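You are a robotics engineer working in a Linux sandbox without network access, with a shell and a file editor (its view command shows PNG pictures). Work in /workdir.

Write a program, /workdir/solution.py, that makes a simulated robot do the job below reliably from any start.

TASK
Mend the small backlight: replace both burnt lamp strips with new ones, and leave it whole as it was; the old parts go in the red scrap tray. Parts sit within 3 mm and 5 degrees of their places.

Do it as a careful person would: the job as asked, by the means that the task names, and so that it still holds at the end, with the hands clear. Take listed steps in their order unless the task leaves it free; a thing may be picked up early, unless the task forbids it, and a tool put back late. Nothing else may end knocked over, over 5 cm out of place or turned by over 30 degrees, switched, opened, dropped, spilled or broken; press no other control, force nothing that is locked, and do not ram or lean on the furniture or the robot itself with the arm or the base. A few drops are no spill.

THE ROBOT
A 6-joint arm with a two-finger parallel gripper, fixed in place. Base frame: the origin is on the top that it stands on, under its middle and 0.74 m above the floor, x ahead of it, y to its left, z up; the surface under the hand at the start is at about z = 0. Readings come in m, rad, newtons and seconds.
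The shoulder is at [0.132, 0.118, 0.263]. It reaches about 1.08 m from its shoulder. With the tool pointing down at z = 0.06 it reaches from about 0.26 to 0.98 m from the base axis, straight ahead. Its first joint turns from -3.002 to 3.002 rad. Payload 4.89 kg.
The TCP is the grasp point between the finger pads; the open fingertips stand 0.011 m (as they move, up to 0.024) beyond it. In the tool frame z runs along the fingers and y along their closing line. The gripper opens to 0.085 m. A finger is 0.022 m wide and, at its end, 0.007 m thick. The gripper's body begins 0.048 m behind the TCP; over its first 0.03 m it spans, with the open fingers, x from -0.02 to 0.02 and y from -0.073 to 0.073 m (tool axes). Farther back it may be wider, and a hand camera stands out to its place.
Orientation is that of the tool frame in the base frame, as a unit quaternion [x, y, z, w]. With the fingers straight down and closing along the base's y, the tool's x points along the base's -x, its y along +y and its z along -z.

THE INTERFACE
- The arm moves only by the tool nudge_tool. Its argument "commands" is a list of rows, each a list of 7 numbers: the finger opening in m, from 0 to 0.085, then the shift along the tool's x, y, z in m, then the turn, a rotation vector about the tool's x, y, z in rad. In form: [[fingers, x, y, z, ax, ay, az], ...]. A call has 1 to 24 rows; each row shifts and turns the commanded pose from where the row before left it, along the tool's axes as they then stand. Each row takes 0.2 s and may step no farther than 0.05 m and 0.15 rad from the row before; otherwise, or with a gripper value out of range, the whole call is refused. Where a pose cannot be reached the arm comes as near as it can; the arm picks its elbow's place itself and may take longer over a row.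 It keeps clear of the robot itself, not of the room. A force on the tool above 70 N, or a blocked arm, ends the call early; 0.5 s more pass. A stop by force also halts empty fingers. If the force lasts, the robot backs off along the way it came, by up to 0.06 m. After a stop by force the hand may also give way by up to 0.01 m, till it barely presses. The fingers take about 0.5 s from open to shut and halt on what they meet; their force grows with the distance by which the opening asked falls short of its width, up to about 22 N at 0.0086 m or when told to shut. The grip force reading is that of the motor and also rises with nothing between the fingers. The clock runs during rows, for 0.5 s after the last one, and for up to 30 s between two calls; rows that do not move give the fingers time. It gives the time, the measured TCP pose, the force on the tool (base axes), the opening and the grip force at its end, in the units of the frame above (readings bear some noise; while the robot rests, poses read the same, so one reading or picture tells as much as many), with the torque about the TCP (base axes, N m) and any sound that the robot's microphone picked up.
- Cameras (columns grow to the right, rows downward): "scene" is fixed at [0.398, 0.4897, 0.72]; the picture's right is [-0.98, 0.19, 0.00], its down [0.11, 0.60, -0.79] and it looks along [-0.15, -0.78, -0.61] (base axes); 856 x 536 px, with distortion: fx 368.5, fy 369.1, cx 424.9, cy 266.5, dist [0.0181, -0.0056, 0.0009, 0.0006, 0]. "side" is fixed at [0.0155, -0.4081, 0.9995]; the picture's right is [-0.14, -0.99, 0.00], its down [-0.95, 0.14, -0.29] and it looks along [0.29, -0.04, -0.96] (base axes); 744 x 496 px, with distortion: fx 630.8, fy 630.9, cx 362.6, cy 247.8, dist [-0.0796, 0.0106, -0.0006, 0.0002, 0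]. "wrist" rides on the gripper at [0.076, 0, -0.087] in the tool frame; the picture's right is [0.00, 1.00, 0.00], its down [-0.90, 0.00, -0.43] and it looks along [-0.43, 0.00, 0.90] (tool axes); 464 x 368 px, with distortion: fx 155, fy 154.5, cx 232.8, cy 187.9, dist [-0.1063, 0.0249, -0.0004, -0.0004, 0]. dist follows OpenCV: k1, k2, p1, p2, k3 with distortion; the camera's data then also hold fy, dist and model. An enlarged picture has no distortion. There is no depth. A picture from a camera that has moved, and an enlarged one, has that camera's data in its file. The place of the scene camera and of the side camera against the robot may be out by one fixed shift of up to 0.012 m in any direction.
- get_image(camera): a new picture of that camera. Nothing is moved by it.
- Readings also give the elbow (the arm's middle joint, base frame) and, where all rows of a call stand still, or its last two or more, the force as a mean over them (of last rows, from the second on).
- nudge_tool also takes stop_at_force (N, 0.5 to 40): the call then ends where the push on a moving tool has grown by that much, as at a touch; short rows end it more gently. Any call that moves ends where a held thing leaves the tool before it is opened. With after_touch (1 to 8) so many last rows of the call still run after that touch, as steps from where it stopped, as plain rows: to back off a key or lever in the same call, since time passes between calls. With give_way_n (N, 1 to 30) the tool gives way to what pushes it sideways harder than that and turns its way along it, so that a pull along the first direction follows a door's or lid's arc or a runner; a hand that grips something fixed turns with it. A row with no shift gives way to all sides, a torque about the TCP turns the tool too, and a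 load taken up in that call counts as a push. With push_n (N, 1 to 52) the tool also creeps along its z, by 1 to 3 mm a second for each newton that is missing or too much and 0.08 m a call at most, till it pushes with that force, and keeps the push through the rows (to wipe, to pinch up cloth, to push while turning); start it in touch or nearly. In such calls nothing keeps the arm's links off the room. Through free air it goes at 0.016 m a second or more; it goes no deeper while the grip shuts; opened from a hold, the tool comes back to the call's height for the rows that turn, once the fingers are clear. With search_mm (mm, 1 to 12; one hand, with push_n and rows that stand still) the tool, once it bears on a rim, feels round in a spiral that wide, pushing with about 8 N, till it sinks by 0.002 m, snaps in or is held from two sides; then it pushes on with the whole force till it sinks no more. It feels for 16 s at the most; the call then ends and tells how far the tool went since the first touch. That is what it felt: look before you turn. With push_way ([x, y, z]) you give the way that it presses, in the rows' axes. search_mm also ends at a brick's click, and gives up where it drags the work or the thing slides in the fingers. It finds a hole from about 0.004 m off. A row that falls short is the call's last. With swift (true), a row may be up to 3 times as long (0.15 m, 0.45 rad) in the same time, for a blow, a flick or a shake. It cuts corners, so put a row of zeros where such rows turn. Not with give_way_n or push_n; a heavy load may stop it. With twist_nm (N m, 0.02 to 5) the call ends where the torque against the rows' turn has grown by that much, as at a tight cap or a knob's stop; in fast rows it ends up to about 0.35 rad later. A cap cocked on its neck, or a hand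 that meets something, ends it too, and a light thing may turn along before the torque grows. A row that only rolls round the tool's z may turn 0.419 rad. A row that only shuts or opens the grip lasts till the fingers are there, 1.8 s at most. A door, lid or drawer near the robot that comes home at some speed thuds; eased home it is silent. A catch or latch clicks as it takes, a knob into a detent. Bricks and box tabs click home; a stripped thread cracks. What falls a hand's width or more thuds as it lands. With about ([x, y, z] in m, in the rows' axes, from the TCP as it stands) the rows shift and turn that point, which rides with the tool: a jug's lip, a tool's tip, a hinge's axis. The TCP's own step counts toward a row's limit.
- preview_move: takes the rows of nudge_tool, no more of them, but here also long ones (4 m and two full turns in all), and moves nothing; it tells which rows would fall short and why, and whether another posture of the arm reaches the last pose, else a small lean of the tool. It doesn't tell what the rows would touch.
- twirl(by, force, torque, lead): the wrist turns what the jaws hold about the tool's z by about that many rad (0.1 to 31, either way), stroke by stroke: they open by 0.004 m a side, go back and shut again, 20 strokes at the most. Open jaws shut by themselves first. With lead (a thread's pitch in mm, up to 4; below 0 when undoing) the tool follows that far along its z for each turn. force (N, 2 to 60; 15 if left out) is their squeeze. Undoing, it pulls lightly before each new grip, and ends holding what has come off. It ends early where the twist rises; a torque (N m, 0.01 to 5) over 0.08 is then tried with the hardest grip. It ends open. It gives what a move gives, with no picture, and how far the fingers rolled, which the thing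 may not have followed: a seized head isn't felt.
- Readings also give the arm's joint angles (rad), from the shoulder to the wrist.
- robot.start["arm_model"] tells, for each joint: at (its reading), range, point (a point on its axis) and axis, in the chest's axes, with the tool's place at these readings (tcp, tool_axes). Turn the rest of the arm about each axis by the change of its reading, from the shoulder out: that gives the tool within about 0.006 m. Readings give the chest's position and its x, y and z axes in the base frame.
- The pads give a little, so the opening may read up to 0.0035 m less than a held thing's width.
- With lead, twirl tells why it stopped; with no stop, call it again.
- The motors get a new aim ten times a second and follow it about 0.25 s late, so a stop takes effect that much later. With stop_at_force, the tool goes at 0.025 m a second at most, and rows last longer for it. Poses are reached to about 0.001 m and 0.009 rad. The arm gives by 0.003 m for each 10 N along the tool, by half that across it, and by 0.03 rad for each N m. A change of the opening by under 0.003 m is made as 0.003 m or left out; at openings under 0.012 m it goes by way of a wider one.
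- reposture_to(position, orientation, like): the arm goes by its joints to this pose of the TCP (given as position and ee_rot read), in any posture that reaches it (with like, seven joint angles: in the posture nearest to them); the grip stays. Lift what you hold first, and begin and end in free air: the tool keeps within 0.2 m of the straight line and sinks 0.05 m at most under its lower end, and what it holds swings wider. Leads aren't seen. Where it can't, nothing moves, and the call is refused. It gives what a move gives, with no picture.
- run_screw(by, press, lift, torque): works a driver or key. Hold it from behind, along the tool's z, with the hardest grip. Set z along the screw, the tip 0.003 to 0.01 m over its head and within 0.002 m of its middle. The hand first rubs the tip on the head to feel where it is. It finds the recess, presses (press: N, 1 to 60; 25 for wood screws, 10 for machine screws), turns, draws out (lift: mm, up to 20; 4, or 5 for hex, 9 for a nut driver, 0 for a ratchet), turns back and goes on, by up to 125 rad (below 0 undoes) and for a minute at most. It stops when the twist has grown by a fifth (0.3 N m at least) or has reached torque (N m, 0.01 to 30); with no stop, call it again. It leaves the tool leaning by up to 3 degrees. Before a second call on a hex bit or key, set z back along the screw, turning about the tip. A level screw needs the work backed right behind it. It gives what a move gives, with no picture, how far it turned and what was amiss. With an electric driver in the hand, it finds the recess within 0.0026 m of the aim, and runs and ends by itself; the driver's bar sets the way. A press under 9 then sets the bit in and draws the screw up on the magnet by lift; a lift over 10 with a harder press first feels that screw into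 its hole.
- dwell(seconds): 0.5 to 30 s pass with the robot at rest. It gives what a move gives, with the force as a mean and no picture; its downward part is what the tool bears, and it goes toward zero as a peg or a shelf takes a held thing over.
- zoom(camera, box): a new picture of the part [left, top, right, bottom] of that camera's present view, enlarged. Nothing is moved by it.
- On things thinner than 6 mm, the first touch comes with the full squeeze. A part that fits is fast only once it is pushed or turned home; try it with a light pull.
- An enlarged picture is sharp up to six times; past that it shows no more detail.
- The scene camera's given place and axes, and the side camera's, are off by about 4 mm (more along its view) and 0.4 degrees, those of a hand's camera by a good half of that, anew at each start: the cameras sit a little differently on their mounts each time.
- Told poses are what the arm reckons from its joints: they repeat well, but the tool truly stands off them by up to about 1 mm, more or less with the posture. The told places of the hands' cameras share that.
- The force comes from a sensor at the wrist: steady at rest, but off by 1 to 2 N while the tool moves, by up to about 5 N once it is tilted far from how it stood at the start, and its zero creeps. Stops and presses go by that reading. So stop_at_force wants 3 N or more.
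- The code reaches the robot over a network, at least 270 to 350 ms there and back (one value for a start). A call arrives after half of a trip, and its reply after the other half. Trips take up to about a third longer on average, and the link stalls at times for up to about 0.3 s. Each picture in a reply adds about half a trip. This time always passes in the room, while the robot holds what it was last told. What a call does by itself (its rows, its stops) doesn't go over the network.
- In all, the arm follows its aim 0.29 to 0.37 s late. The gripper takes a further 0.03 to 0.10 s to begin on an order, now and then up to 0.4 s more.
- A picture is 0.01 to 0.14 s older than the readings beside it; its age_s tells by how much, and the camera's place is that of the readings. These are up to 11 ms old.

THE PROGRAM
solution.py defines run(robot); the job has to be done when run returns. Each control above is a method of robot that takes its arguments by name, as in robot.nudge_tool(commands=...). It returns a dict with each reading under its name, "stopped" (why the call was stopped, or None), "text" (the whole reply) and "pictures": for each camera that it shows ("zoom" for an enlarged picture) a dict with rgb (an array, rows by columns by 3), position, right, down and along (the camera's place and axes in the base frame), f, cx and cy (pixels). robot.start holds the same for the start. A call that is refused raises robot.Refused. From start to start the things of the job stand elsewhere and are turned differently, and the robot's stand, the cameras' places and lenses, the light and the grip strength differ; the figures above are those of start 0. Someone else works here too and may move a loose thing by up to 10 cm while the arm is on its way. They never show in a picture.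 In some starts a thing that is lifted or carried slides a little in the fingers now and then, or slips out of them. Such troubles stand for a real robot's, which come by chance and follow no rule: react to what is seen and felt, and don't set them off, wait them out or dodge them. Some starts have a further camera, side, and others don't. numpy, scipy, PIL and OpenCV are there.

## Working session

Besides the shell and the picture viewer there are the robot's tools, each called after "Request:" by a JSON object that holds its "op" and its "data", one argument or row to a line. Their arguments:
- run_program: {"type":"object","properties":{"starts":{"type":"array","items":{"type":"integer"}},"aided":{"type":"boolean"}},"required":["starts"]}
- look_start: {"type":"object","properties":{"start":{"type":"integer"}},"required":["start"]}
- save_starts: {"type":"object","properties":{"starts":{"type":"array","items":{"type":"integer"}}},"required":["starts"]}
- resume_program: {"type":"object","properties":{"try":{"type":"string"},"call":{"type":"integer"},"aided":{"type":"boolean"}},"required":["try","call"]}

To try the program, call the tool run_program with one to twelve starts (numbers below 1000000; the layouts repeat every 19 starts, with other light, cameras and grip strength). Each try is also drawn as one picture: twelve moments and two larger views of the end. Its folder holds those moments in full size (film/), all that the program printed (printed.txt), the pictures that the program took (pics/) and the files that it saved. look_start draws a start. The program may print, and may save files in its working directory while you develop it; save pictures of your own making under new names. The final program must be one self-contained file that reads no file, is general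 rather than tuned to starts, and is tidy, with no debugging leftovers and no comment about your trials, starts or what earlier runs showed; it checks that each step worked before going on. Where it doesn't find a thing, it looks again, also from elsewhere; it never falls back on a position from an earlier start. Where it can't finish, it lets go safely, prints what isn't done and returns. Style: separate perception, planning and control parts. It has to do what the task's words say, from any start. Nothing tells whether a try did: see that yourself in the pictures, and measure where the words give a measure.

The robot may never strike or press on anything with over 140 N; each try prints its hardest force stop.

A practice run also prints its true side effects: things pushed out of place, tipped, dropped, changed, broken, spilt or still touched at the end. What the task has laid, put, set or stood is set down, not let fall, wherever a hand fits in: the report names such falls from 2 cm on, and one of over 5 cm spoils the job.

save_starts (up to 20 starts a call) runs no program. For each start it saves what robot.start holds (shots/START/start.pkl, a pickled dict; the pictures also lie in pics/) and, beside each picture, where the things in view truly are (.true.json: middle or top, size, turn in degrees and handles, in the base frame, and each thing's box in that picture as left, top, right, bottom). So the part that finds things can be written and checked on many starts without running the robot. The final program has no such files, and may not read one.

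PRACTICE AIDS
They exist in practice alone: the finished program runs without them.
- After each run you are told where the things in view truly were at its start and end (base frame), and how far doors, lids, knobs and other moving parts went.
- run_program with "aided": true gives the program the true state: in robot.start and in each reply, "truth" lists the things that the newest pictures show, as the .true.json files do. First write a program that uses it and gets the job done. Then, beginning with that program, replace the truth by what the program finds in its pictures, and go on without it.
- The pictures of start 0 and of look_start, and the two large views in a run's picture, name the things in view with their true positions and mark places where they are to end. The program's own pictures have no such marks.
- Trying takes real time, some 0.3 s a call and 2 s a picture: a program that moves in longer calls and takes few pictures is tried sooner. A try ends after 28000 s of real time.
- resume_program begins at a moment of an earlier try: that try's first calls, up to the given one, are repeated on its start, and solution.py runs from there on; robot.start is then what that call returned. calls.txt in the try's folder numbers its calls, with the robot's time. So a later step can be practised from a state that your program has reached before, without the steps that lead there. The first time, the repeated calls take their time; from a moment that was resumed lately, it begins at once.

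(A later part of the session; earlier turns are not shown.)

```bash
cd /workdir; cat src/a_geometry.py src/b_parts.py
```

```text
"""Mend the small backlight: swap both burnt lamp strips for new ones.

For each burnt strip the robot parks its spacer peg in the wooden block, lays
the strip in the scrap tray, plugs a new strip in and pushes the peg home again.

The file has six parts: geometry, the parts, perception, planning, control and
the job. Lengths are in metres unless a text says mm, angles are in radians and
poses are 4 x 4 matrices.
"""
import copy
import functools
import itertools
from dataclasses import dataclass, field

import cv2
import numpy as np
from scipy import linalg, ndimage
from scipy.spatial import ConvexHull
from scipy.spatial.transform import Rotation

# ======================================================================
# Geometry
# ======================================================================

MM = 0.001
DEG = np.pi / 180
X, Y, Z = np.eye(3)


class Trouble(Exception):
    """A step did not work out as it should."""


def unit(v):
    v = np.asarray(v, float)
    return v / np.maximum(np.linalg.norm(v, axis=-1, keepdims=True), 1e-12)


def turn(vector):
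    return cv2.Rodrigues(np.asarray(vector, float))[0]


def rotvec(matrix):
    return Rotation.from_matrix(matrix[:3, :3]).as_rotvec()


def pose(position=(0, 0, 0), rotation=None):
    out = np.eye(4)
    out[:3, 3] = position
    if rotation is not None:
        out[:3, :3] = rotation
    return out


def offset(x=0.0, y=0.0, z=0.0):
    """A shift given in mm."""
    return pose(np.array([x, y, z]) * MM)


def spin(axis, angle):
    return pose(rotation=turn(np.asarray(axis, float) * angle))


def inverse(frame):
    return pose(-frame[:3, :3].T @ frame[:3, 3], frame[:3, :3].T)


def carry(frame, points):
    """Points given in a frame, as seen from outside that frame."""
    return np.asarray(points, float) @ frame[:3, :3].T + frame[:3, 3]


def shifted(frame, step):
    return pose(frame[:3, 3] + step, frame[:3, :3])


def nudged(frame, change):
    """The frame moved by three shifts and three turns along its own axes."""
    return frame @ pose(change[:3], turn(change[3:6]))


def departure(reference, frame):
    """The three shifts and three turns that take the reference to the frame."""
    change = inverse(reference) @ frame
    return np.r_[change[:3, 3], rotvec(change)]


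def gap(first, second):
    """Distance and angle between two poses."""
    return tuple(np.linalg.norm(departure(first, second).reshape(2, 3), axis=1))


def angle_between(a, b):
    return np.arccos(np.clip(unit(a) @ unit(b), -1, 1))


def swing(a, b):
    """Rotation vector of the shortest turn that takes direction a to b."""
    return unit(np.cross(a, b)) * angle_between(a, b)


def wrapped(angle):
    return (angle + np.pi) % (2 * np.pi) - np.pi


def heading(angle):
    return np.array([np.cos(angle), np.sin(angle), 0.0])


def frame_from(position, x_axis, z_axis):
    z = unit(z_axis)
    x = unit(x_axis - (x_axis @ z) * z)
    return pose(position, np.column_stack([x, np.cross(z, x), z]))


def yaw_of(frame):
    return np.arctan2(frame[1, 0], frame[0, 0])


def levelled(frame):
    """The frame set flat on the table."""
    return pose(frame[:3, 3] * [1, 1, 0]) @ spin(Z, yaw_of(frame))


def ring(centre, radius):
    """Points on a level circle."""
    return centre + radius * np.array([heading(angle) for angle in np.arange(12) * 30 * DEG])


def lattice(*axes):
    """All points with the given coordinates, one array axis for each of them."""
    return np.stack(np.meshgrid(*axes, indexing="ij"), axis=-1).astype(float)


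class Solid:
    """A convex body: its bounding planes and points spread along its edges."""

    def __init__(self, corners, colour=None, spacing=4 * MM):
        self.corners, self.colour, self.spacing = np.asarray(corners, float), colour, spacing
        hull = ConvexHull(self.corners)
        self.planes = np.unique(hull.equations.round(6), axis=0)
        edges = []
        for face, neighbours in enumerate(hull.neighbors if colour else []):
            for skip, other in enumerate(neighbours):
                normals = hull.equations[[face, other], :3]
                if other < face or normals[0] @ normals[1] > 0.9999:
                    continue
                a, b = self.corners[np.delete(hull.simplices[face], skip)]
                length = np.linalg.norm(b - a)
                count = int(np.ceil(length / spacing)) if length > 0.35 * MM else 0
                edges += [np.r_[a + (i + 0.5) / count * (b - a), unit(b - a), normals.ravel(), length / count]
                          for i in range(count)]
        self.edges = np.array(edges).reshape(-1, 13)

    def placed(self, frame):
        moved, rotation = copy.copy(self), frame[:3, :3]
        normals = self.planes[:, :3] @ rotation.T
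        directions = (self.edges[:, 3:12].reshape(-1, 3) @ rotation.T).reshape(-1, 9)
        moved.corners = carry(frame, self.corners)
        moved.planes = np.column_stack([normals, self.planes[:, 3] - normals @ frame[:3, 3]])
        moved.edges = np.hstack([carry(frame, self.edges[:, :3]), directions, self.edges[:, 12:]])
        return moved

    def crossing(self, origins, ends):
        """How far along each line from origin to end it enters the body; inf for a miss."""
        outside = origins @ self.planes[:, :3].T + self.planes[:, 3]
        rate = (ends - origins) @ self.planes[:, :3].T
        rate = np.where(np.abs(rate) < 1e-12, 1e-12, rate)
        enter = np.where(rate < 0, -outside / rate, -np.inf).max(axis=-1)
        leave = np.where(rate > 0, -outside / rate, np.inf).min(axis=-1)
        return np.where((enter < leave) & (leave > 0), enter, np.inf)

    def top(self, spots):
        """The height of the body's top over each spot on the ground; -inf beside it."""
        return 1 - self.crossing(spots + Z, spots)

    def clearance(self, points):
        """A lower bound on each point's distance from the body; below zero inside."""
        return (points @ self.planes[:, :3].T + self.planes[:, 3]).max(axis=-1)

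    def skin(self):
        """Points spread over the body's surface."""
        bounds = zip(self.corners.min(axis=0), self.corners.max(axis=0))
        points = lattice(*[np.linspace(a, b, int(np.ceil((b - a) / self.spacing)) + 1) for a, b in bounds])
        depth = -self.clearance(points)
        return np.vstack([self.corners, points[(depth > -0.1 * MM) & (depth < 0.7 * self.spacing)]])


def box(xs, ys, zs, colour=None, bevel=0.0, spacing=4):
    """A cuboid between the given bounds, its edges bevelled if asked; all in mm."""
    corners = lattice(xs, ys, zs).reshape(-1, 3)
    inward = np.sign(corners.mean(axis=0) - corners) * bevel
    return Solid(np.vstack([corners + inward * keep for keep in 1 - np.eye(3)]) * MM, colour, spacing * MM)


def lathed(x, rings, colour=None, sides=12, oval=1.0, spacing=2):
    """A round body about an upright axis at x; rings are (radius, height), all in mm."""
    angles = np.arange(sides) * 2 * np.pi / sides
    stretch = np.sqrt(2 * np.pi / sides / np.sin(2 * np.pi / sides))
    return Solid(np.array([[x + r * stretch * oval * np.cos(a), r * stretch * np.sin(a), z]
                           for r, z in rings for a in angles]) * MM, colour, spacing * MM)


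class Shape:
    """A thing's form and looks, as convex bodies; those without a colour only hide others."""

    def __init__(self, solids):
        self.solids = list(solids)
        self.edges = np.vstack([s.edges for s in solids])
        self.owner = np.concatenate([np.full(len(s.edges), i) for i, s in enumerate(solids)])
        self.colours = np.array([str(s.colour) for s in solids])
        self.corners = np.vstack([s.corners for s in solids])
        self.middles = np.array([s.corners.mean(axis=0) for s in solids])
        self.radii = np.array([np.linalg.norm(s.corners - m, axis=1).max() for s, m in zip(solids, self.middles)])

    def placed(self, frame):
        return [solid.placed(frame) for solid in self.solids]

    def skin(self):
        return np.vstack([solid.skin() for solid in self.solids])

    def crossings(self, eye, ends):
        """For each body and each line from the eye, how far along the line it enters."""
        towards = self.middles - eye
        misses = (towards ** 2).sum(axis=1)[:, None] - (towards @ unit(ends - eye).T) ** 2
        near = misses < self.radii[:, None] ** 2
        depth = np.full(near.shape, np.inf)
        for index in np.flatnonzero(near.any(axis=1)):
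            depth[index, near[index]] = self.solids[index].crossing(eye, ends[near[index]])
        return depth

    def outline(self, eye, in_sight):
        """Points of the visible outlines, with outward normals, lengths and owners."""
        points, tangents, first, second = (self.edges[:, i:i + 3] for i in range(0, 12, 3))
        rays = unit(points - eye)
        rim = np.flatnonzero(((first * rays).sum(axis=1) < 0) != ((second * rays).sum(axis=1) < 0))
        rim = rim[in_sight(points[rim])]
        points, owner = points[rim], self.owner[rim]
        normals = np.cross(tangents[rim], rays[rim])
        lengths = self.edges[rim, 12] * np.linalg.norm(normals, axis=1)
        normals = unit(normals) * np.sign((normals * (first + second)[rim]).sum(axis=1))[:, None]
        depth = self.crossings(eye, points + 0.4 * MM * normals)
        depth[owner, np.arange(len(owner))] = np.inf
        nearest, behind = depth.min(axis=0), self.colours[depth.argmin(axis=0)]
        hidden = (nearest - 1) * np.linalg.norm(points - eye, axis=1) < -1.2 * MM
        keep = ~hidden & (np.isinf(nearest) | (behind != self.colours[owner]))
        return points[keep], normals[keep], lengths[keep], owner[keep]


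# ======================================================================
# The parts
#
# The job board's frame has x along the row of strips towards the tray and y
# along the strips, away from the pegs. A strip's frame lies on top of its
# circuit board, with x towards its hole; a peg's lies at its shoulder.
# ======================================================================

PAD_TIP = 23.8 * MM
PAD_HALF_WIDTH = 11 * MM
FULLY_OPEN = 0.085
WRIST_LENGTH = 0.242
HOLE_X = 56
LENS_XS = (-79, -31, 31, 79)
SLOT_XS = (-150, -50, 50, 150)
PAN_FLOOR = 14
TRAY_FLOOR = 12
PIN_LENGTH = 8 * MM

STRIP_SEATS = [offset(x, 0, 23) @ spin(Z, -90 * DEG) for x in SLOT_XS]
PEG_SEATS = [seat @ offset(HOLE_X) for seat in STRIP_SEATS]
BLOCK_PLACE = offset(-300, -111)
BLOCK_HOLES = [offset(x, 0, 20) for x in (30, -30)]
TRAY_PLACE = offset(305)
SPARES_PLACE = offset(-330, 35, 15)


@functools.lru_cache(maxsize=None)
def finger_shape(opening_mm):
    """The two pads and their links, in the tool's frame."""
    half, tip = opening_mm / 2, PAD_TIP / MM - 13.2 * (opening_mm / 85) ** 2.7
    pads = [box((-11, 11), (s * half, s * (half + 7.5)), (tip - 38, tip), spacing=2.5) for s in (1, -1)]
    links = [box((-x, x), (s * inner, s * outer), (tip - top, tip - bottom), spacing=6) for s in (1, -1)
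             for x, inner, outer, bottom, top in [(9, half + 7, half + 16, 11, 40), (17, half + 6, half + 30, 30, 60)]]
    knuckles = [(20, 0.6 * half, half + 33, 44), (21, 0, 64 + 0.28 * half, 80), (21, 0, 64 + 0.28 * half, 112)]
    links += [Solid(np.vstack([lattice((-x, x), (s * inner, s * outer), [tip - back]).reshape(-1, 3)
                               for x, inner, outer, back in knuckles]) * MM, spacing=6 * MM) for s in (1, -1)]
    return Shape(pads + links)


PALM = Shape([box((-22, 22), (-45, 45), (-80, -46), spacing=8), box((-66, -30), (-24, 24), (-135, -72), spacing=8),
              lathed(0, [(48, -300), (48, -76)], spacing=12), box((58, 112), (-24, 24), (-125, -72), spacing=8)])


@dataclass(frozen=True, eq=False)
class Grip:
    """A way to hold a thing: the tool's pose in its frame; only a firm one can plug it in."""
    tool: np.ndarray
    width: float
    cost: float
    firm: bool

    @property
    def opening(self):
        return max(self.width + 8 * MM, 14 * MM)


def pinches(across, width, length, heights, firm=False, avoid=None):
    """Grips on two faces that lie width apart along the axis across; sizes in mm."""
    along = np.cross(across, Z)
    face = lattice(np.linspace(-length / 2, length / 2, 9), np.linspace(*heights, 9)).reshape(-1, 2) * MM
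    face = face[:, :1] * along + face[:, 1:] * Z
    sweep = box((-12, 12), (-width / 2 - 11, width / 2 + 11), (PAD_TIP / MM - 38, PAD_TIP / MM + 0.9))
    grips = []
    for angle, way in itertools.product(np.arange(-180, 180, 15) * DEG, (1, -1)):
        facing = turn(across * angle) @ frame_from(np.zeros(3), way * along, -Z)[:3, :3]
        for depth, side in itertools.product((0, 1.5, 3, 4.4, 6), (0, -3, 3, -6, 6)):
            tool = pose(face.mean(axis=0) + facing @ [side * MM, 0, depth * MM - PAD_TIP], facing)
            local = carry(inverse(tool), face)
            cover = np.mean((np.abs(local[:, 0]) < PAD_HALF_WIDTH) & (local[:, 2] < PAD_TIP))
            if cover > 0.3 and (avoid is None or sweep.clearance(carry(inverse(tool), avoid)).min() > 0):
                cost = 3 * max(0.75 - cover, 0) + 0.04 * abs(side) + 0.01 * depth
                grips.append(Grip(tool, width * MM, cost, firm and abs(angle) < 31 * DEG))
    return grips


def strip_grips():
    """By the connector's sides, by its ends, or by the blade under it."""
    board = lattice([0], np.linspace(-9, 9, 19), [-1.6, 0]).reshape(-1, 3) * MM
    return (pinches(Y, 18, 22, (0, 12), firm=True) + pinches(X, 22, 18, (0, 12), avoid=board)
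            + pinches(X, 3.2, 9.6, (-8, -2), avoid=board))


def strip_shape(burnt):
    solids = [box((-93, 93), (-9, 9), (-1.6, 0), "yellow" if burnt else "white"),
              box((-11, 11), (-9, 9), (0, 12), "yellow" if burnt else "white", bevel=0.6),
              box((-1.6, 1.6), (-4.8, 4.8), (-8, -1.6), "yellow", bevel=0.5, spacing=2),
              lathed(HOLE_X, [(2.8, -1.65), (2.8, 0.05)], "dark")]
    for x in LENS_XS:
        solids += [lathed(x, [(7.5, 0), (7.5, 2.6), (5.2, 5.2)], None if burnt else "white"),
                   lathed(x, [(8.3, 0), (8.3, 0.2)], "dark", oval=1.6) if burnt
                   else lathed(x, [(1.6, 5.2), (1.6, 5.4)], "yellow", sides=8)]
    return Shape(solids)


def pan_shape():
    solids = [box((-210, 210), (-120, 120), (8, PAN_FLOOR)), box((-180, 180), (-9, 9), (14.5, 15), "green", spacing=6)]
    for s in (1, -1):
        solids += [box((s * 207, s * 215), (-125, 125), (8, 26)), box((-215, 215), (s * 117, s * 125), (8, 26))]
    for x in SLOT_XS:
        solids += [box((x - 11, x + 11), (-11, 11), (PAN_FLOOR, 21.4), "black", spacing=2),
                   lathed(0, [(2.7, 21.4), (2.7, 21.5)], "dark").placed(offset(x, -HOLE_X))]
        for s in (1, -1):
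            solids += [box((x - 7, x + 7), (s * 11, s * 91), (PAN_FLOOR, 21.4)),
                       box((x + s * 10, x + s * 14), (76, 88), (PAN_FLOOR, 27))]
    return Shape(solids)


def tray_shape():
    walls = [box((s * 52, s * 57.5), (-122.5, 122.5), (8, 33), "red") for s in (1, -1)]
    walls += [box((-57.5, 57.5), (s * 117, s * 122.5), (8, 33), "red") for s in (1, -1)]
    return Shape([box((-57.5, 57.5), (-122.5, 122.5), (8, TRAY_FLOOR), "red")] + walls)


def block_shape():
    holes = [lathed(0, [(3, 0), (3, 0.1)], "black").placed(hole) for hole in BLOCK_HOLES]
    return Shape([box((-55, 55), (-15, 15), (8, 20), "yellow")] + holes)


@dataclass(frozen=True, eq=False)
class Kind:
    """A sort of thing: the colour that gives it away, ways to hold it, turns that leave it the same."""
    name: str
    shape: Shape
    cue: str = None
    grips: list = field(default_factory=list)
    twins: tuple = (np.eye(4),)
    looks: list = None


NEW_STRIP = Kind("new strip", strip_shape(burnt=False), "white", strip_grips())
BURNT_STRIP = Kind("burnt strip", strip_shape(burnt=True), "yellow", NEW_STRIP.grips)
PEG = Kind("peg", Shape([lathed(0, [(6.45, 0), (6.45, 12.5)], "blue", sides=16),
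                         lathed(0, [(4, 12.5), (1.1, 22)], "blue"),
                         lathed(0, [(1.4, -8), (2.3, -7), (2.3, 0)], "blue")]),
           "blue", pinches(Y, 13, 1, (0, 12.5), firm=True), tuple(spin(Z, k * 15 * DEG) for k in range(24)))

# The fixtures also have rough looks from above: bodies with red, green and blue, the lowest first.
SLATE = (58, 58, 62)
PAN = Kind("backlight", pan_shape(), looks=(
    [(box((-220, 220), (-130, 130), (0, 8)), (48, 47, 48)), (box((-207, 207), (-117, 117), (0, 8)), (120, 122, 118)),
     (box((-180, 180), (-9, 9), (0, 8)), (30, 85, 55))]
    + [(NEW_STRIP.shape.solids[0].placed(seat), (170, 155, 125)) for seat in STRIP_SEATS]
    + [(PEG.shape.solids[0].placed(seat), (25, 70, 140)) for seat in PEG_SEATS]))
TRAY = Kind("scrap tray", tray_shape(), looks=[(box((-66, 66), (-131, 131), (0, 8)), SLATE),
                                               (tray_shape().solids[0], (140, 30, 28))])
BLOCK = Kind("peg block", block_shape(), looks=[(box((-60, 65), (-22, 30), (0, 8)), SLATE),
                                                (block_shape().solids[0], (185, 140, 90))])

JOB_BOARD = box((-360, 370), (-135, 135), (0, 8))
RAILS = [box((x - 6, x + 6), ys, (8, 18)) for x in (-270, -330) for ys in ((-65, 22), (27.5, 115))]
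BOARD_LOOKS = ([(JOB_BOARD, SLATE)] + PAN.looks + [(rail, (150, 130, 100)) for rail in RAILS]
               + [(solid.placed(place), rgb) for kind, place in ((TRAY, TRAY_PLACE), (BLOCK, BLOCK_PLACE))
                  for solid, rgb in kind.looks[1:]])
LEAFLET_AND_WALLS = [Solid(np.array([[x, y, z] for x in (-300, 340) for y, z in
                                     ((150, 0), (300, 280), (450, 280), (450, 0))]) * MM),
                     box((-900, 700), (395, 450), (0, 900)), box((600, 700), (-700, 450), (0, 900))]
ROBOT_STAND = box((-155, 155), (-220, 155), (0, 104))
```

```bash
cd /workdir; cat src/c_see.py
```

```text
# ======================================================================
# Perception
# ======================================================================

COLOURS = {
    "white": lambda r, g, b: np.minimum(np.minimum(r, g), b),
    "dark": lambda r, g, b: -g,
    "black": lambda r, g, b: -(r + g) / 2,
    "yellow": lambda r, g, b: g - b,
    "blue": lambda r, g, b: b - (3 * r + g) / 4,
    "red": lambda r, g, b: r - (g + b) / 2,
    "green": lambda r, g, b: g - (3 * r + b) / 4,
}
EDGE_TRUST = 0.15


def levels(rgb):
    """Red, green and blue on a scale that the light's strength only shifts."""
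    return np.moveaxis(np.log(np.asarray(rgb, np.float32) + 30), -1, 0)


class View:
    """One picture and the camera that took it; a hand's camera also knows what blocks its sight."""

    def __init__(self, picture):
        self.levels = levels(cv2.GaussianBlur(np.asarray(picture["rgb"], np.float32), (0, 0), 0.7))
        axes = np.column_stack([picture["right"], picture["down"], picture["along"]])
        self.frame = pose(picture["position"], Rotation.from_matrix(axes).as_matrix())
        self.focal = np.array([picture["f"], picture.get("fy", picture["f"])])
        self.centre = np.array([picture["cx"], picture["cy"]])
        self.lens = np.asarray(picture.get("dist", np.zeros(5)))
        self.size = np.array(self.levels.shape[:0:-1])
        self.told, self.blinds, self.maps = self.frame, None, {}

    def project(self, points):
        """Pixels of points in the base frame; far outside for those out of sight."""
        local = carry(inverse(self.frame), points)
        flat = local[..., :2] / np.maximum(local[..., 2:], 1e-3)
        square = np.minimum((flat ** 2).sum(axis=-1, keepdims=True), 4.0)
        return flat * (1 + self.lens[0] * square + self.lens[1] * square ** 2) * self.focal + self.centre

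    def at_height(self, point, height):
        """Where the line of sight through a point meets another height."""
        eye = self.frame[:3, 3]
        return eye + (point - eye) * (height - eye[2]) / (point[2] - eye[2])

    def sees(self, points, border=3):
        """Which points lie in the picture and are not hidden by the hand."""
        pixels = self.project(points)
        seen = np.all((pixels > border) & (pixels < self.size - 1 - border), axis=-1)
        if self.blinds:
            seen[seen] = self.blinds.crossings(self.frame[:3, 3], points[seen]).min(axis=0) > 1
        return seen

    def sample(self, colour, points):
        """How strongly the picture has a colour at points of the base frame."""
        if colour not in self.maps:
            self.maps[colour] = COLOURS[colour](*self.levels)
        pixels = self.project(points)
        return ndimage.map_coordinates(self.maps[colour], [pixels[..., 1], pixels[..., 0]], order=1, mode="nearest")


class Overhead:
    """A view redrawn as seen from straight above a square on a level plane."""

    def __init__(self, view, centre, reach, step):
        self.view, self.centre, self.step = view, centre, step
        self.count = int(reach / step)
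        steps = np.arange(-self.count, self.count + 1) * step
        self.points = centre + lattice(steps, steps, [0])[:, :, 0]
        self.seen = view.sees(self.points)

    def layer(self, colour):
        return self.view.sample(colour, self.points)

    def turned(self, image, angle):
        """The image with its first axis along the given heading."""
        matrix = cv2.getRotationMatrix2D((self.count, self.count), -angle / DEG, 1)
        return cv2.warpAffine(image.astype(np.float32), matrix, image.shape[:2])

    def frame_at(self, cell, angle):
        """The pose of a cell in an image that was turned by the angle."""
        return pose(self.centre) @ spin(Z, angle) @ pose(np.r_[np.asarray(cell) - self.count, 0] * self.step)


def match_looks(looks, view, centre, reach, angles, step):
    """Score and pose of the best match for a fixture's rough looks within reach of a point."""
    colours, weights = ("dark", "red", "yellow"), np.float32([1, 1.5, 1.5])
    low, high = looks[0][0].corners.min(axis=0), looks[0][0].corners.max(axis=0)
    spots = lattice(*[np.arange(low[i], high[i], step) for i in (0, 1)], [0])[:, :, 0]
    rgb = np.zeros(spots.shape)
    for solid, shade in looks:
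        rgb[solid.top(spots) > 0] = shade
    pattern = cv2.GaussianBlur(np.dstack([COLOURS[c](*levels(rgb)) for c in colours]) * weights, (0, 0), 0.9)
    above = Overhead(view, np.r_[centre[:2], 18 * MM], reach + np.linalg.norm(high - low) / 2, step)
    if not above.seen.any():
        return 0.0, None
    image = np.dstack([above.layer(c) for c in colours]) * weights
    image = cv2.GaussianBlur((image - image[above.seen].mean(axis=0)) * above.seen[..., None], (0, 0), 0.7)
    image += np.random.default_rng(0).normal(0, 0.03, image.shape)
    best = (0.0, None)
    for angle in angles:
        scores = cv2.matchTemplate(above.turned(image, angle), pattern, cv2.TM_CCOEFF_NORMED)
        cell = np.unravel_index(scores.argmax(), scores.shape)
        if best[0] < scores[cell] < 1:
            best = (scores[cell], above.frame_at(cell, angle) @ pose([-low[0], -low[1], -18 * MM]))
    return best


@dataclass
class Edges:
    """Where a picture shows a shape's outline, against where it was expected."""
    points: np.ndarray
    normals: np.ndarray
    lengths: np.ndarray
    owner: np.ndarray
    offsets: np.ndarray
    strength: np.ndarray
    pixel: np.ndarray

    def weights(self, reach):
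        noise = np.hypot(0.5 * self.pixel, 0.1 * MM)
        return (np.clip(self.strength / 0.08 - 0.4, 0, 1) * self.lengths / (4 * MM) / noise ** 2
                / (1 + (self.offsets / np.maximum(0.3 * reach, noise)) ** 2) ** 2)

    def matched(self):
        return (self.strength > 0.04) & (np.abs(self.offsets) < np.maximum(1.4 * self.pixel, 0.6 * MM))


def find_edges(shape, frame, view, reach):
    """Search across the expected outline for the step in colour that belongs to it."""
    eye = carry(inverse(frame), view.frame[:3, 3])
    points, normals, lengths, owner = shape.outline(eye, lambda local: view.sees(carry(frame, local)))
    pixel = carry(inverse(view.frame) @ frame, points)[:, 2] / view.focal[0]
    stride = np.maximum(0.6 * pixel, reach / 12)
    steps = np.arange(-14, 15)
    lines = carry(frame, points[:, None] + (stride[:, None] * steps)[..., None] * normals[:, None])
    values = np.zeros(lines.shape[:2])
    for colour in set(shape.colours[owner]):
        chosen = shape.colours[owner] == colour
        values[chosen] = view.sample(colour, lines[chosen])
    drop = (values[:, :-4] + values[:, 1:-3] - values[:, 3:-1] - values[:, 4:]) / 2
    spread = np.maximum(0.6 * reach, 1.5 * pixel) / stride
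    peak = np.zeros(drop.shape, bool)
    peak[:, 1:-1] = (drop[:, 1:-1] >= drop[:, :-2]) & (drop[:, 1:-1] > drop[:, 2:])
    merit = np.where(peak, np.sqrt(np.maximum(drop, 0)), 0) * np.exp(-0.5 * (steps[2:-2] / spread[:, None]) ** 2)
    rows, best = np.arange(len(points)), np.clip(merit.argmax(axis=1), 1, drop.shape[1] - 2)
    before, top, after = (drop[rows, best + i] for i in (-1, 0, 1))
    fraction = np.clip(0.5 * (after - before) / np.maximum(2 * top - before - after, 1e-6), -0.5, 0.5)
    return Edges(points, normals, lengths, owner, (steps[2:-2][best] + fraction) * stride,
                 np.where(merit[rows, best] > 0.005, top, 0), pixel)


def levers(points, normals):
    """How a small shift and turn of a frame moves its points along their normals."""
    return np.hstack([normals, np.cross(points, normals)])


def doubt(shifts, turns, axes=np.eye(3)):
    """The weight of a guess that may be out by these shifts (mm) and turns (degrees) along the axes."""
    both = np.kron(np.eye(2), axes[:3, :3])
    return both @ np.diag(1 / np.square(np.r_[np.multiply(shifts, MM), np.multiply(turns, DEG)])) @ both.T


def fit_shape(shape, guess, views, prior, reaches=(4, 3, 2, 1.5, 1, 0.7, 0.7)):
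    """The pose near a guess at which a shape's outline meets the pictures' edges.

    reaches are the search widths of the rounds, in mm.
    """
    frame = guess
    for reach in np.array(reaches) * MM:
        normal, right = prior.copy(), -prior @ departure(guess, frame)
        for view in views:
            edges = find_edges(shape, frame, view, reach)
            rows = levers(edges.points, edges.normals)
            weighted = rows.T * edges.weights(reach) * EDGE_TRUST
            normal += weighted @ rows
            right += weighted @ edges.offsets
        frame = nudged(frame, np.linalg.solve(normal, right))
    return frame



def likeness(shape, frame, views):
    """From 0 to 1: how much of the outline the pictures bear out, small marks counting for more."""
    found = [find_edges(shape, frame, view, 0.7 * MM) for view in views]
    colours = np.concatenate([shape.colours[edges.owner] for edges in found])
    lengths = np.concatenate([edges.lengths for edges in found])
    matched = np.concatenate([edges.matched() for edges in found])
    score, weight = 0.0, np.sqrt(0.5 * MM)
    for colour in set(colours):
        length = lengths[colours == colour].sum()
        score += lengths[(colours == colour) & matched].sum() / np.sqrt(length)
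        weight += np.sqrt(length)
    return score / weight


def best_fit(shape, guesses, views, prior, reaches=(7, 5, 3, 2)):
    """Likeness and pose of the guess that fits best."""
    rough = [fit_shape(shape, guess, views, prior, reaches) for guess in guesses]
    rough.sort(key=lambda frame: -likeness(shape, frame, views))
    fine = [fit_shape(shape, frame, views, prior, (2, 1.5, 1, 0.7, 0.7)) for frame in rough[:6]]
    return max(((likeness(shape, frame, views), frame) for frame in fine), key=lambda pair: pair[0])


def calibrate(shape, guess, views):
    """The backlight's pose, and how far the hand's camera sits from its told place."""
    frame, slip = guess, np.zeros(6)
    prior = linalg.block_diag(doubt((50, 50, 0.4), (0.1, 0.1, 5)), doubt((3, 3, 3), (0.3, 0.3, 0.3)))
    for reach in np.array([7, 6, 5, 4, 3, 2, 1.5, 1, 0.7, 0.7]) * MM:
        normal, right = prior.copy(), -prior @ np.r_[departure(guess, frame), slip]
        for view in views:
            edges, seen = find_edges(shape, frame, view, reach), inverse(view.frame) @ frame
            rows = np.hstack([levers(edges.points, edges.normals),
                              -levers(carry(seen, edges.points), edges.normals @ seen[:3, :3].T)])
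            weighted = rows.T * edges.weights(reach) * EDGE_TRUST / 5
            normal += weighted @ rows
            right += weighted @ edges.offsets
        change = np.linalg.solve(normal, right)
        frame, slip = nudged(frame, change[:6]), slip + change[6:]
        for view in views:
            view.frame = nudged(view.told, slip)
    return frame, slip


def scorch(seat, view):
    """How much browner and darker than the backlight's floor the strip in a seat looks."""
    connector = carry(seat, lattice([-5, 0, 5], [-4, 0, 4], [12]).reshape(-1, 3) * MM)
    floor = carry(seat, lattice([-40, 40], [-35, -25, 25, 35], [-9]).reshape(-1, 3) * MM)
    return np.median(view.sample("white", floor)) - np.median(view.sample("white", connector))


def bar_spots(above, cue):
    """Poses of strip-like bars in an overhead image, the clearest first."""
    layer, length = above.layer(cue), round(186 * MM / above.step)
    angles, scores = np.arange(0, 180, 3) * DEG, []
    for angle in angles:
        image = ndimage.uniform_filter(above.turned(layer, angle), (3, 1))
        ridge = np.zeros(image.shape, np.float32)
        for core, beside in ((3, 4), (7, 7)):
            flanks = np.maximum(np.roll(image, beside, axis=1), np.roll(image, -beside, axis=1))
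            ridge = np.maximum(ridge, ndimage.uniform_filter(image, (1, core)) - flanks)
        ridge = np.sqrt(ridge) * (above.turned(ndimage.minimum_filter(above.seen, 5), angle) > 0.9)
        scores.append(ndimage.uniform_filter(ridge, (length, 3)))
    spots = []
    for angle, score in zip(angles, scores):
        peaks = (score == ndimage.maximum_filter(score, (41, 9))) & (score > 0.25)
        spots += [(score[tuple(cell)], above.frame_at(cell, angle)) for cell in np.argwhere(peaks)]
    kept = []
    for _, spot in sorted(spots, key=lambda pair: -pair[0]):
        if not any(same_bar(spot, other) for other in kept):
            kept.append(spot)
    return kept


def same_bar(first, second):
    along, across, _ = carry(inverse(second), first[:3, 3])
    return abs(along) < 0.1 and abs(across) < 0.012 and abs(first[:3, 0] @ second[:3, 0]) > np.cos(14 * DEG)


def blob_spots(above, cue):
    """Poses of peg-sized patches of a colour in an overhead image, the nearest first."""
    layer = above.layer(cue)
    labels, count = ndimage.label((layer > np.median(layer[above.seen]) + 0.3) & above.seen)
    patches = [above.points[labels == index + 1] for index in range(count)]
    middles = [patch.mean(axis=0) for patch in patches if 50 < len(patch) * (above.step / MM) ** 2 < 900]
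    return [pose(middle) for middle in sorted(middles, key=lambda middle: np.linalg.norm(middle - above.centre))]


def sightings(kind, view, centre, reach):
    """Where a picture may show things of a kind, taken to lie at the centre's height."""
    above = Overhead(view, centre, reach, 2 * MM)
    if not above.seen.any():
        return []
    return (blob_spots if kind is PEG else bar_spots)(above, kind.cue)


def attitudes(kind, view, spot):
    """The ways that a thing might lie or stand where a picture shows it."""
    if kind is PEG:
        ways = [np.eye(4)] + [spin(Z, angle) @ spin(Y, 90 * DEG) for angle in np.arange(0, 360, 30) * DEG]
        ways = [way @ offset(z=-7) for way in ways]
    else:
        ways = [spin(Z, flip) @ offset(along) @ spin(X, roll) for flip in (0, np.pi) for along in (-5, 5)
                for roll in np.arange(0, 360, 45) * DEG]
    return [pose(view.at_height(spot[:3, 3], height * MM), spot[:3, :3]) @ way
            for height in (9, 19, 29) for way in ways]
```

```bash
cd /workdir; cat src/d_plan.py
```

```text
# ======================================================================
# Planning
# ======================================================================

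TRAVEL_HEIGHT = 57 * MM
TRAVEL_GAP = 11 * MM
PAD_GAP = 1.0 * MM


class Thing:
    """A thing in the room; its place is given in the frame of whatever holds it."""

    def __init__(self, kind, place, holder=None):
        self.kind, self.place, self.holder = kind, place, holder
        self.lost = False

    @property
    def frame(self):
        return self.holder.frame @ self.place if self.holder else self.place

    @property
    def marks(self):
        return carry(self.frame, self.kind.shape.corners)

    def put(self, frame, holder=None):
        self.holder, self.place = holder, inverse(holder.frame) @ frame if holder else frame


@dataclass(eq=False)
class Target:
    """Where a thing should go: places in a fixture's frame, and how it gets in there."""
    fixture: Thing
    places: list
    costs: list = None
    depth: float = 0.0
    snaps: bool = False


def resting(shape, frame, floor_mm):
    """The frame raised or lowered till the shape stands on a floor."""
    return shifted(frame, Z * (floor_mm * MM - carry(frame, shape.corners)[:, 2].min()))


class Terrain:
    """The heights of everything on the table, as a map in the job board's frame."""
    LOW, HIGH, STEP = np.array([-0.9, -0.7]), np.array([0.7, 0.45]), 1.25 * MM

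    def __init__(self, board):
        self.to_map = inverse(board)
        self.heights = np.zeros(np.ceil((self.HIGH - self.LOW) / self.STEP).astype(int), np.float32)

    def cells(self, points):
        cells = ((points[:, :2] - self.LOW) / self.STEP).round().astype(int)
        return np.clip(cells, 0, np.array(self.heights.shape) - 1)

    def plus(self, solids):
        """A copy with further bodies on it, each made a cell wider all round."""
        grown = copy.copy(self)
        grown.heights = self.heights.copy()
        for solid in (solid.placed(self.to_map) for solid in solids):
            cells = self.cells(solid.corners)
            low, high = np.maximum(cells.min(axis=0) - 1, 0), np.minimum(cells.max(axis=0) + 2, self.heights.shape)
            spots = lattice(*[self.LOW[i] + np.arange(low[i], high[i]) * self.STEP for i in (0, 1)], [0])[:, :, 0]
            patch = grown.heights[low[0]:high[0], low[1]:high[1]]
            patch[:] = np.maximum(patch, ndimage.maximum_filter(solid.top(spots), 3))
        return grown

    def clearance(self, points):
        """The least height of the points over what lies under them."""
        local = carry(self.to_map, points)
        return (local[:, 2] - self.heights[tuple(self.cells(local).T)]).min()


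class Scene:
    """What the robot knows of the job board and the things on it."""

    def __init__(self, board):
        self.pan, self.parts = Thing(PAN, board), []
        self.settle()

    def settle(self):
        """Lay the rest of the job board out round the backlight."""
        self.board = board = levelled(self.pan.frame)
        self.tray, self.block = Thing(TRAY, board @ TRAY_PLACE), Thing(BLOCK, board @ BLOCK_PLACE)
        furniture = [solid.placed(board) for solid in [JOB_BOARD] + RAILS + LEAFLET_AND_WALLS]
        self.ground = Terrain(board).plus(furniture + [ROBOT_STAND])

    def add(self, kind, place, holder=None):
        self.parts.append(Thing(kind, place, holder))
        return self.parts[-1]

    def terrain(self, without=None):
        things = [self.pan, self.tray, self.block] + [part for part in self.parts if part is not without]
        return self.ground.plus([solid for thing in things for solid in thing.kind.shape.placed(thing.frame)])

    def assembly(self, fixture):
        """A fixture's shape with all that is plugged into it."""
        held = [solid for part in self.parts if part.holder is fixture for solid in part.kind.shape.placed(part.place)]
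        return Shape(fixture.kind.shape.solids + held)

    def socket(self, slot):
        return Target(self.pan, [STRIP_SEATS[slot]], depth=PIN_LENGTH, snaps=True)

    def peg_hole(self, slot):
        return Target(self.pan, [PEG_SEATS[slot] @ twin for twin in PEG.twins], depth=PIN_LENGTH, snaps=True)

    def parking(self):
        return Target(self.block, [hole @ twin for hole in BLOCK_HOLES for twin in PEG.twins], depth=PIN_LENGTH)

    def scrap(self):
        """Lanes in the tray, staggered so that one strip's connector leaves the fingers room at the next."""
        lanes = [(side * x, side * y, cost) for side in (1, -1)
                 for x, y, cost in ((18, 13, 0), (18, -13, 0.3), (23, 13, 0.6), (23, -13, 0.9), (10, 13, 1), (0, -13, 2))]
        ways = list(itertools.product(lanes, (-90, 90), (0, -45, 45, -90, 90, 180)))
        places = [resting(BURNT_STRIP.shape, offset(x, y) @ spin(Z, yaw * DEG) @ spin(X, roll * DEG), TRAY_FLOOR)
                  for (x, y, _), yaw, roll in ways]
        return Target(self.tray, places, [cost + abs(roll) / 45 for (_, _, cost), _, roll in ways])

    def in_tray(self, part):
        corners = np.abs(carry(inverse(self.tray.frame), part.marks))
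        return bool(np.all(corners.max(axis=0) < np.array([55, 120, 40]) * MM))

    def bench(self, kind):
        """Places between the backlight's strips for taking a part afresh.

        A strip's cost goes by how it ends up when let go at a roll: upright, aslant, on its side or on its head.
        """
        if kind is PEG:
            yaws, rolls = np.arange(0, 360, 30), {0: 2, 90: 0}
        else:
            yaws, rolls = (-90, 90), {0: 0, 8: 0.7, 15: 1.5, 57: 10, 90: 20, 105: 21, 120: 23, 180: 40}
        ways = list(itertools.product((-100, 0, 100), yaws, rolls, (1, -1)))
        places = [resting(kind.shape, offset(x) @ spin(Z, yaw * DEG) @ spin(X, side * roll * DEG), PAN_FLOOR + 1)
                  for x, yaw, roll, side in ways]
        return Target(self.pan, places, [rolls[roll] for _, _, roll, _ in ways])

    def stops(self, kind):
        """Where a part may be left for a while, the best first."""
        return [self.parking(), self.bench(kind)] if kind is PEG else [self.bench(kind)]


class Kinematics:
    """The arm's joints, for foreseeing its posture along a way."""

    def __init__(self, start):
        model = start["arm_model"]
        chest = pose(start["chest position"], np.array(start["chest axes"]).T)
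        self.used = [i for i, axis in enumerate(model["axis"]) if any(axis)]
        self.rest = np.array(model["at"])[self.used]
        self.limits = np.array(model["range"])[self.used] + [0.04, -0.04]
        self.points = carry(chest, np.array(model["point"])[self.used])
        self.axes = unit(np.array(model["axis"])[self.used] @ chest[:3, :3].T)
        self.tool = chest @ pose(model["tcp"], Rotation.from_matrix(np.array(model["tool_axes"]).T).as_matrix())
        self.pivot = self.points[0] * [1, 1, 0]

    def forward(self, joints):
        """The tool's pose, and a point and the direction of each joint's axis."""
        frame, points, axes = np.eye(4), [], []
        for point, axis, angle in zip(self.points, self.axes, joints - self.rest):
            points.append(carry(frame, point))
            axes.append(frame[:3, :3] @ axis)
            rotation = turn(axis * angle)
            frame = frame @ pose(point - rotation @ point, rotation)
        return frame @ self.tool, np.array(points), np.array(axes)

    def solve(self, goal, joints):
        """Joints near the given ones, within their limits, that put the tool at the goal; or None."""
        for _ in range(30):
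            tool, points, axes = self.forward(joints)
            error = np.r_[goal[:3, 3] - tool[:3, 3], cv2.Rodrigues(goal[:3, :3] @ tool[:3, :3].T)[0].ravel()]
            if np.abs(error).max() < 3e-4:
                return joints if np.all((self.limits[:, 0] < joints) & (joints < self.limits[:, 1])) else None
            jacobian = np.vstack([np.cross(axes, tool[:3, 3] - points).T, axes.T])
            step = np.linalg.solve(jacobian.T @ jacobian + 1e-5 * np.eye(len(joints)), jacobian.T @ error)
            joints = joints + step * min(1.0, 0.4 / np.abs(step).max())
        return None

    def underside(self, joints):
        """Points round the forearm and the wrist."""
        points = self.forward(joints)[1][2:]
        centres = np.linspace(points[:-1], points[1:], 4).reshape(-1, 1, 3)
        around = unit(lattice([-1, 0, 1], [-1, 0, 1], [-1, 0]).reshape(-1, 3))
        return (centres + 0.068 * around).reshape(-1, 3)


def straight(start, goal, step=0.025, turn_step=0.12):
    """Poses along a straight line, the start left out."""
    distance, angle = gap(start, goal)
    count = max(1, int(np.ceil(distance / step)), int(np.ceil(angle / turn_step)))
    change = departure(start, goal)
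    return [nudged(start, change * t) for t in np.arange(1, count + 1) / count]


def sweep(start, goal, pivot, extra_turn, step=0.03, turn_step=0.125):
    """Poses on an arc round a pivot, or on a line without one; the hand may roll the long way round."""
    lean = swing(start[:3, 2], goal[:3, 2])
    rest = (turn(lean) @ start[:3, :3]).T @ goal[:3, :3]
    roll = np.arctan2(rest[1, 0], rest[0, 0]) + extra_turn
    centre = start[:3, 3] if pivot is None else pivot
    ends = np.array([start[:3, 3], goal[:3, 3]]) - centre
    radius, bearing = np.hypot(ends[:, 0], ends[:, 1]), np.arctan2(ends[:, 1], ends[:, 0])
    round_by = 0.0 if pivot is None else wrapped(bearing[1] - bearing[0])
    length = np.linalg.norm([radius.max() * round_by, radius[1] - radius[0], ends[1, 2] - ends[0, 2]])
    count = max(1, int(np.ceil(length / step)), int(np.ceil(np.hypot(roll, np.linalg.norm(lean)) / turn_step)))
    return [pose(centre + heading(bearing[1] - (1 - t) * round_by) * np.interp(t, [0, 1], radius)
                 + Z * np.interp(t, [0, 1], ends[:, 2]),
                 turn(t * lean) @ start[:3, :3] @ turn(t * roll * Z))
            for t in np.arange(1, count + 1) / count]


def way_out(tool):
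    """The most upright direction in which the pads slide off what is between them."""
    return unit(Z - tool[2, 1] * tool[:3, 1])


def hand_points(opening, load=None):
    """Points over the hand and what it holds, in the tool's frame."""
    points = [finger_shape(round(opening / MM)).skin, PALM.skin]
    return np.vstack(points + ([carry(load.place, load.kind.shape.skin)] if load else []))


def turn_angles(tools, reference):
    """The angle by which each of many poses is turned against one."""
    trace = np.einsum("...ij,ij->...", tools[..., :3, :3], reference[:3, :3])
    return np.arccos(np.clip((trace - 1) / 2, -1, 1))


class Choices:
    """Tool poses with their costs; those that turn out not to work are struck off."""

    def __init__(self, tools, costs):
        self.tools, self.costs, self.passed = tools, costs, set()

    def passes(self, index, test, widely=False):
        """Test one pose; if it fails widely, the poses much like it go with it."""
        if (index, widely) in self.passed or test(index, self.tools[index]):
            self.passed.add((index, widely))
            return True
        if widely:
            near = np.linalg.norm(self.tools[..., :3, 3] - self.tools[index][:3, 3], axis=-1) < 0.015
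            self.costs[near & (turn_angles(self.tools, self.tools[index]) < 17 * DEG)] = np.inf
        self.costs[index] = np.inf
        return False


class Planner:
    """Chooses grips, places, viewpoints and ways; it asks the arm what it can reach but never moves it."""

    def __init__(self, scene, arm):
        self.scene, self.arm = scene, arm

    def strain(self, tools):
        """How awkward each of many tool poses is; inf for those out of the question."""
        wrist = tools[..., :3, 3] - WRIST_LENGTH * tools[..., :3, 2] - self.arm.kinematics.pivot
        radius, lean = np.hypot(wrist[..., 0], wrist[..., 1]), np.arccos(np.clip(-tools[..., 2, 2], -1, 1))
        towards_leaflet = tools[..., :3, 0] @ self.scene.board[:3, 1]
        cost = (lean / (30 * DEG)) ** 2 + (np.maximum(0.34 - radius, 0) / 0.04) ** 2 + 0.3 * (1 + towards_leaflet)
        return np.where((lean < 67 * DEG) & (radius > 0.27), cost, np.inf)

    def grip_strain(self, tools):
        slant = np.abs(tools[..., 2, 1])
        return np.where(slant < 0.55, self.strain(tools) + (slant / 0.3) ** 2, np.inf)

    @staticmethod
    def shortfall(tool, body, terrain):
        """How much higher the tool would have to be for travelling."""
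        points = carry(tool, body)
        return max(0.0, TRAVEL_GAP - terrain.clearance(points), TRAVEL_HEIGHT - points[:, 2].min())

    def hover(self, tool, body, terrain, direction=Z):
        """The pose from which the tool comes down to its work."""
        return shifted(tool, direction * max(self.shortfall(tool, body, terrain) / direction[2], 20 * MM))

    def way(self, goal, body, terrain, beyond=None):
        """The shortest clear way to a pose from which the arm can also go on to beyond; or None."""
        start, ways = self.arm.frame, []
        ends = [shifted(end, Z * self.shortfall(end, body, terrain)) for end in (start, goal)]
        for pivot, extra_turn in itertools.product((None, self.arm.kinematics.pivot), (0, -2 * np.pi, 2 * np.pi)):
            middle = [ends[0]] + sweep(*ends, pivot, extra_turn)
            lift = max(self.shortfall(tool, body[::3], terrain) for tool in middle)
            middle = [shifted(tool, Z * lift) for tool in middle]
            rise, fall = (straight(a, b) + [b] if gap(a, b)[0] > 4 * MM else [b]
                          for a, b in ((start, middle[0]), (middle[-1], goal)))
            if lift < 0.25:
                ways.append(rise + middle[1:] + fall)
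        last = [] if beyond is None else straight(goal, beyond)
        for way in sorted(ways, key=len):
            if self.arm_clear(way + last, terrain) and self.arm.can_follow(way + last):
                return way
        return None

    def arm_clear(self, way, terrain):
        joints = self.arm.joints
        for tool in way:
            joints = self.arm.kinematics.solve(tool, joints)
            if joints is None or terrain.clearance(self.arm.kinematics.underside(joints)) < 0:
                return False
        return True

    def way_down(self, tool, body, terrain, direction=Z, spare=4 * MM):
        """The way to the hover pose over a work pose, if the arm reaches that and a little deeper."""
        return self.way(self.hover(tool, body, terrain, direction), body, terrain, shifted(tool, -spare * direction))

    @staticmethod
    def hand_fits(tool, grip, terrain, least=PAD_GAP):
        return all(terrain.clearance(carry(tool, hand_points(opening))) > least for opening in (grip.opening, grip.width))

    @staticmethod
    def load_fits(kind, frame, target, terrain):
        return terrain.clearance(carry(frame, kind.shape.skin)) + target.depth > -1.5 * MM

    def destinations(self, kind, target, holds, terrain):
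        """Choices of the tool's pose at a target, one row for each place and a column for each hold."""
        frames = target.fixture.frame @ np.array(target.places)
        costs = np.where([self.load_fits(kind, frame, target, terrain) for frame in frames], target.costs or 0.0, np.inf)
        tools = frames[:, None] @ holds
        return Choices(tools, self.grip_strain(tools) + costs[:, None])

    def transfer(self, thing, target, gap_needed=PAD_GAP):
        """The grip and the tool's pose with which a thing is best taken for a target; or None."""
        terrain = self.scene.terrain(without=thing)
        grips = [grip for grip in thing.kind.grips if grip.firm or not target.snaps]
        holds, grip_costs = np.array([grip.tool for grip in grips]), np.array([grip.cost for grip in grips])
        takes = (thing.frame @ np.array(thing.kind.twins))[:, None] @ holds
        ends = [Choices(takes, self.grip_strain(takes)), self.destinations(thing.kind, target, holds, terrain)]

        def fits(index, tool):
            return self.hand_fits(tool, grips[index[1]], terrain, gap_needed)

        def reached(index, tool):
            return self.way_down(tool, hand_points(grips[index[1]].opening), terrain) is not None

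        while True:
            totals = grip_costs + sum(end.costs.min(axis=0) for end in ends)
            column = totals.argmin()
            if np.isinf(totals[column]):
                return None
            best = [(end, (end.costs[:, column].argmin(), column)) for end in ends]
            if (all(end.passes(index, fits) for end, index in best)
                    and all(end.passes(index, reached, widely=True) for end, index in best)):
                return grips[column], takes[best[0][1]]

    def placement(self, thing, grip, target):
        """For a thing in the hand: its best place at a target and the way to over there; or None."""
        terrain, body = self.scene.terrain(without=thing), hand_points(grip.width, thing)
        choices = self.destinations(thing.kind, target, inverse(thing.place)[None], terrain)
        choices.costs += 0.25 * turn_angles(choices.tools, self.arm.frame)
        ways = []

        def reached(_, tool):
            ways.append(self.way_down(tool, body, terrain))
            return ways[-1] is not None

        while np.isfinite(choices.costs.min()):
            index = (choices.costs.argmin(), 0)
            if (choices.passes(index, lambda _, tool: self.hand_fits(tool, grip, terrain, 0.0))
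                    and choices.passes(index, reached, widely=True)):
                return target.places[index[0]], ways[-1]
        return None

    def viewpoint(self, marks, eye, mount, facing=None):
        """The way to a pose that has the hand's camera at the eye and the marks in sight; or None."""
        leans = [np.zeros(3)] + [lean * heading(bearing) for lean in np.array([15, 30, 45]) * DEG
                                 for bearing in np.arange(8) * 45 * DEG]
        rotations = np.array([turn(lean) @ frame_from(eye, heading(yaw), -Z)[:3, :3]
                              for lean in leans for yaw in np.arange(24) * 15 * DEG])
        tools = np.array([pose(eye - rotation @ mount[:3, 3], rotation) for rotation in rotations])
        rays = (marks - eye) @ rotations
        ahead = np.arctan2(-rays[..., 0], rays[..., 2])
        aside = np.arctan2(np.abs(rays[..., 1]), np.hypot(rays[..., 0], rays[..., 2]))
        hidden = ((ahead < -21 * DEG) | (ahead > 30 * DEG) | (aside > 48 * DEG)).mean(axis=1)
        turning = 0.3 * turn_angles(tools, self.arm.frame) if facing is None else 3 * turn_angles(tools, facing) ** 2
        choices = Choices(tools, np.where(hidden < 0.6, self.strain(tools) + 8 * hidden + turning, np.inf))
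        terrain, body, ways = self.scene.terrain(), hand_points(FULLY_OPEN), []

        def reached(_, tool):
            ways.append(self.way(tool, body, terrain))
            return ways[-1] is not None

        for _ in range(60):
            index = choices.costs.argmin()
            if (np.isfinite(choices.costs[index])
                    and choices.passes(index, lambda _, tool: self.shortfall(tool, body, terrain) == 0)
                    and choices.passes(index, reached, widely=True)):
                return ways[-1]
        return None
```

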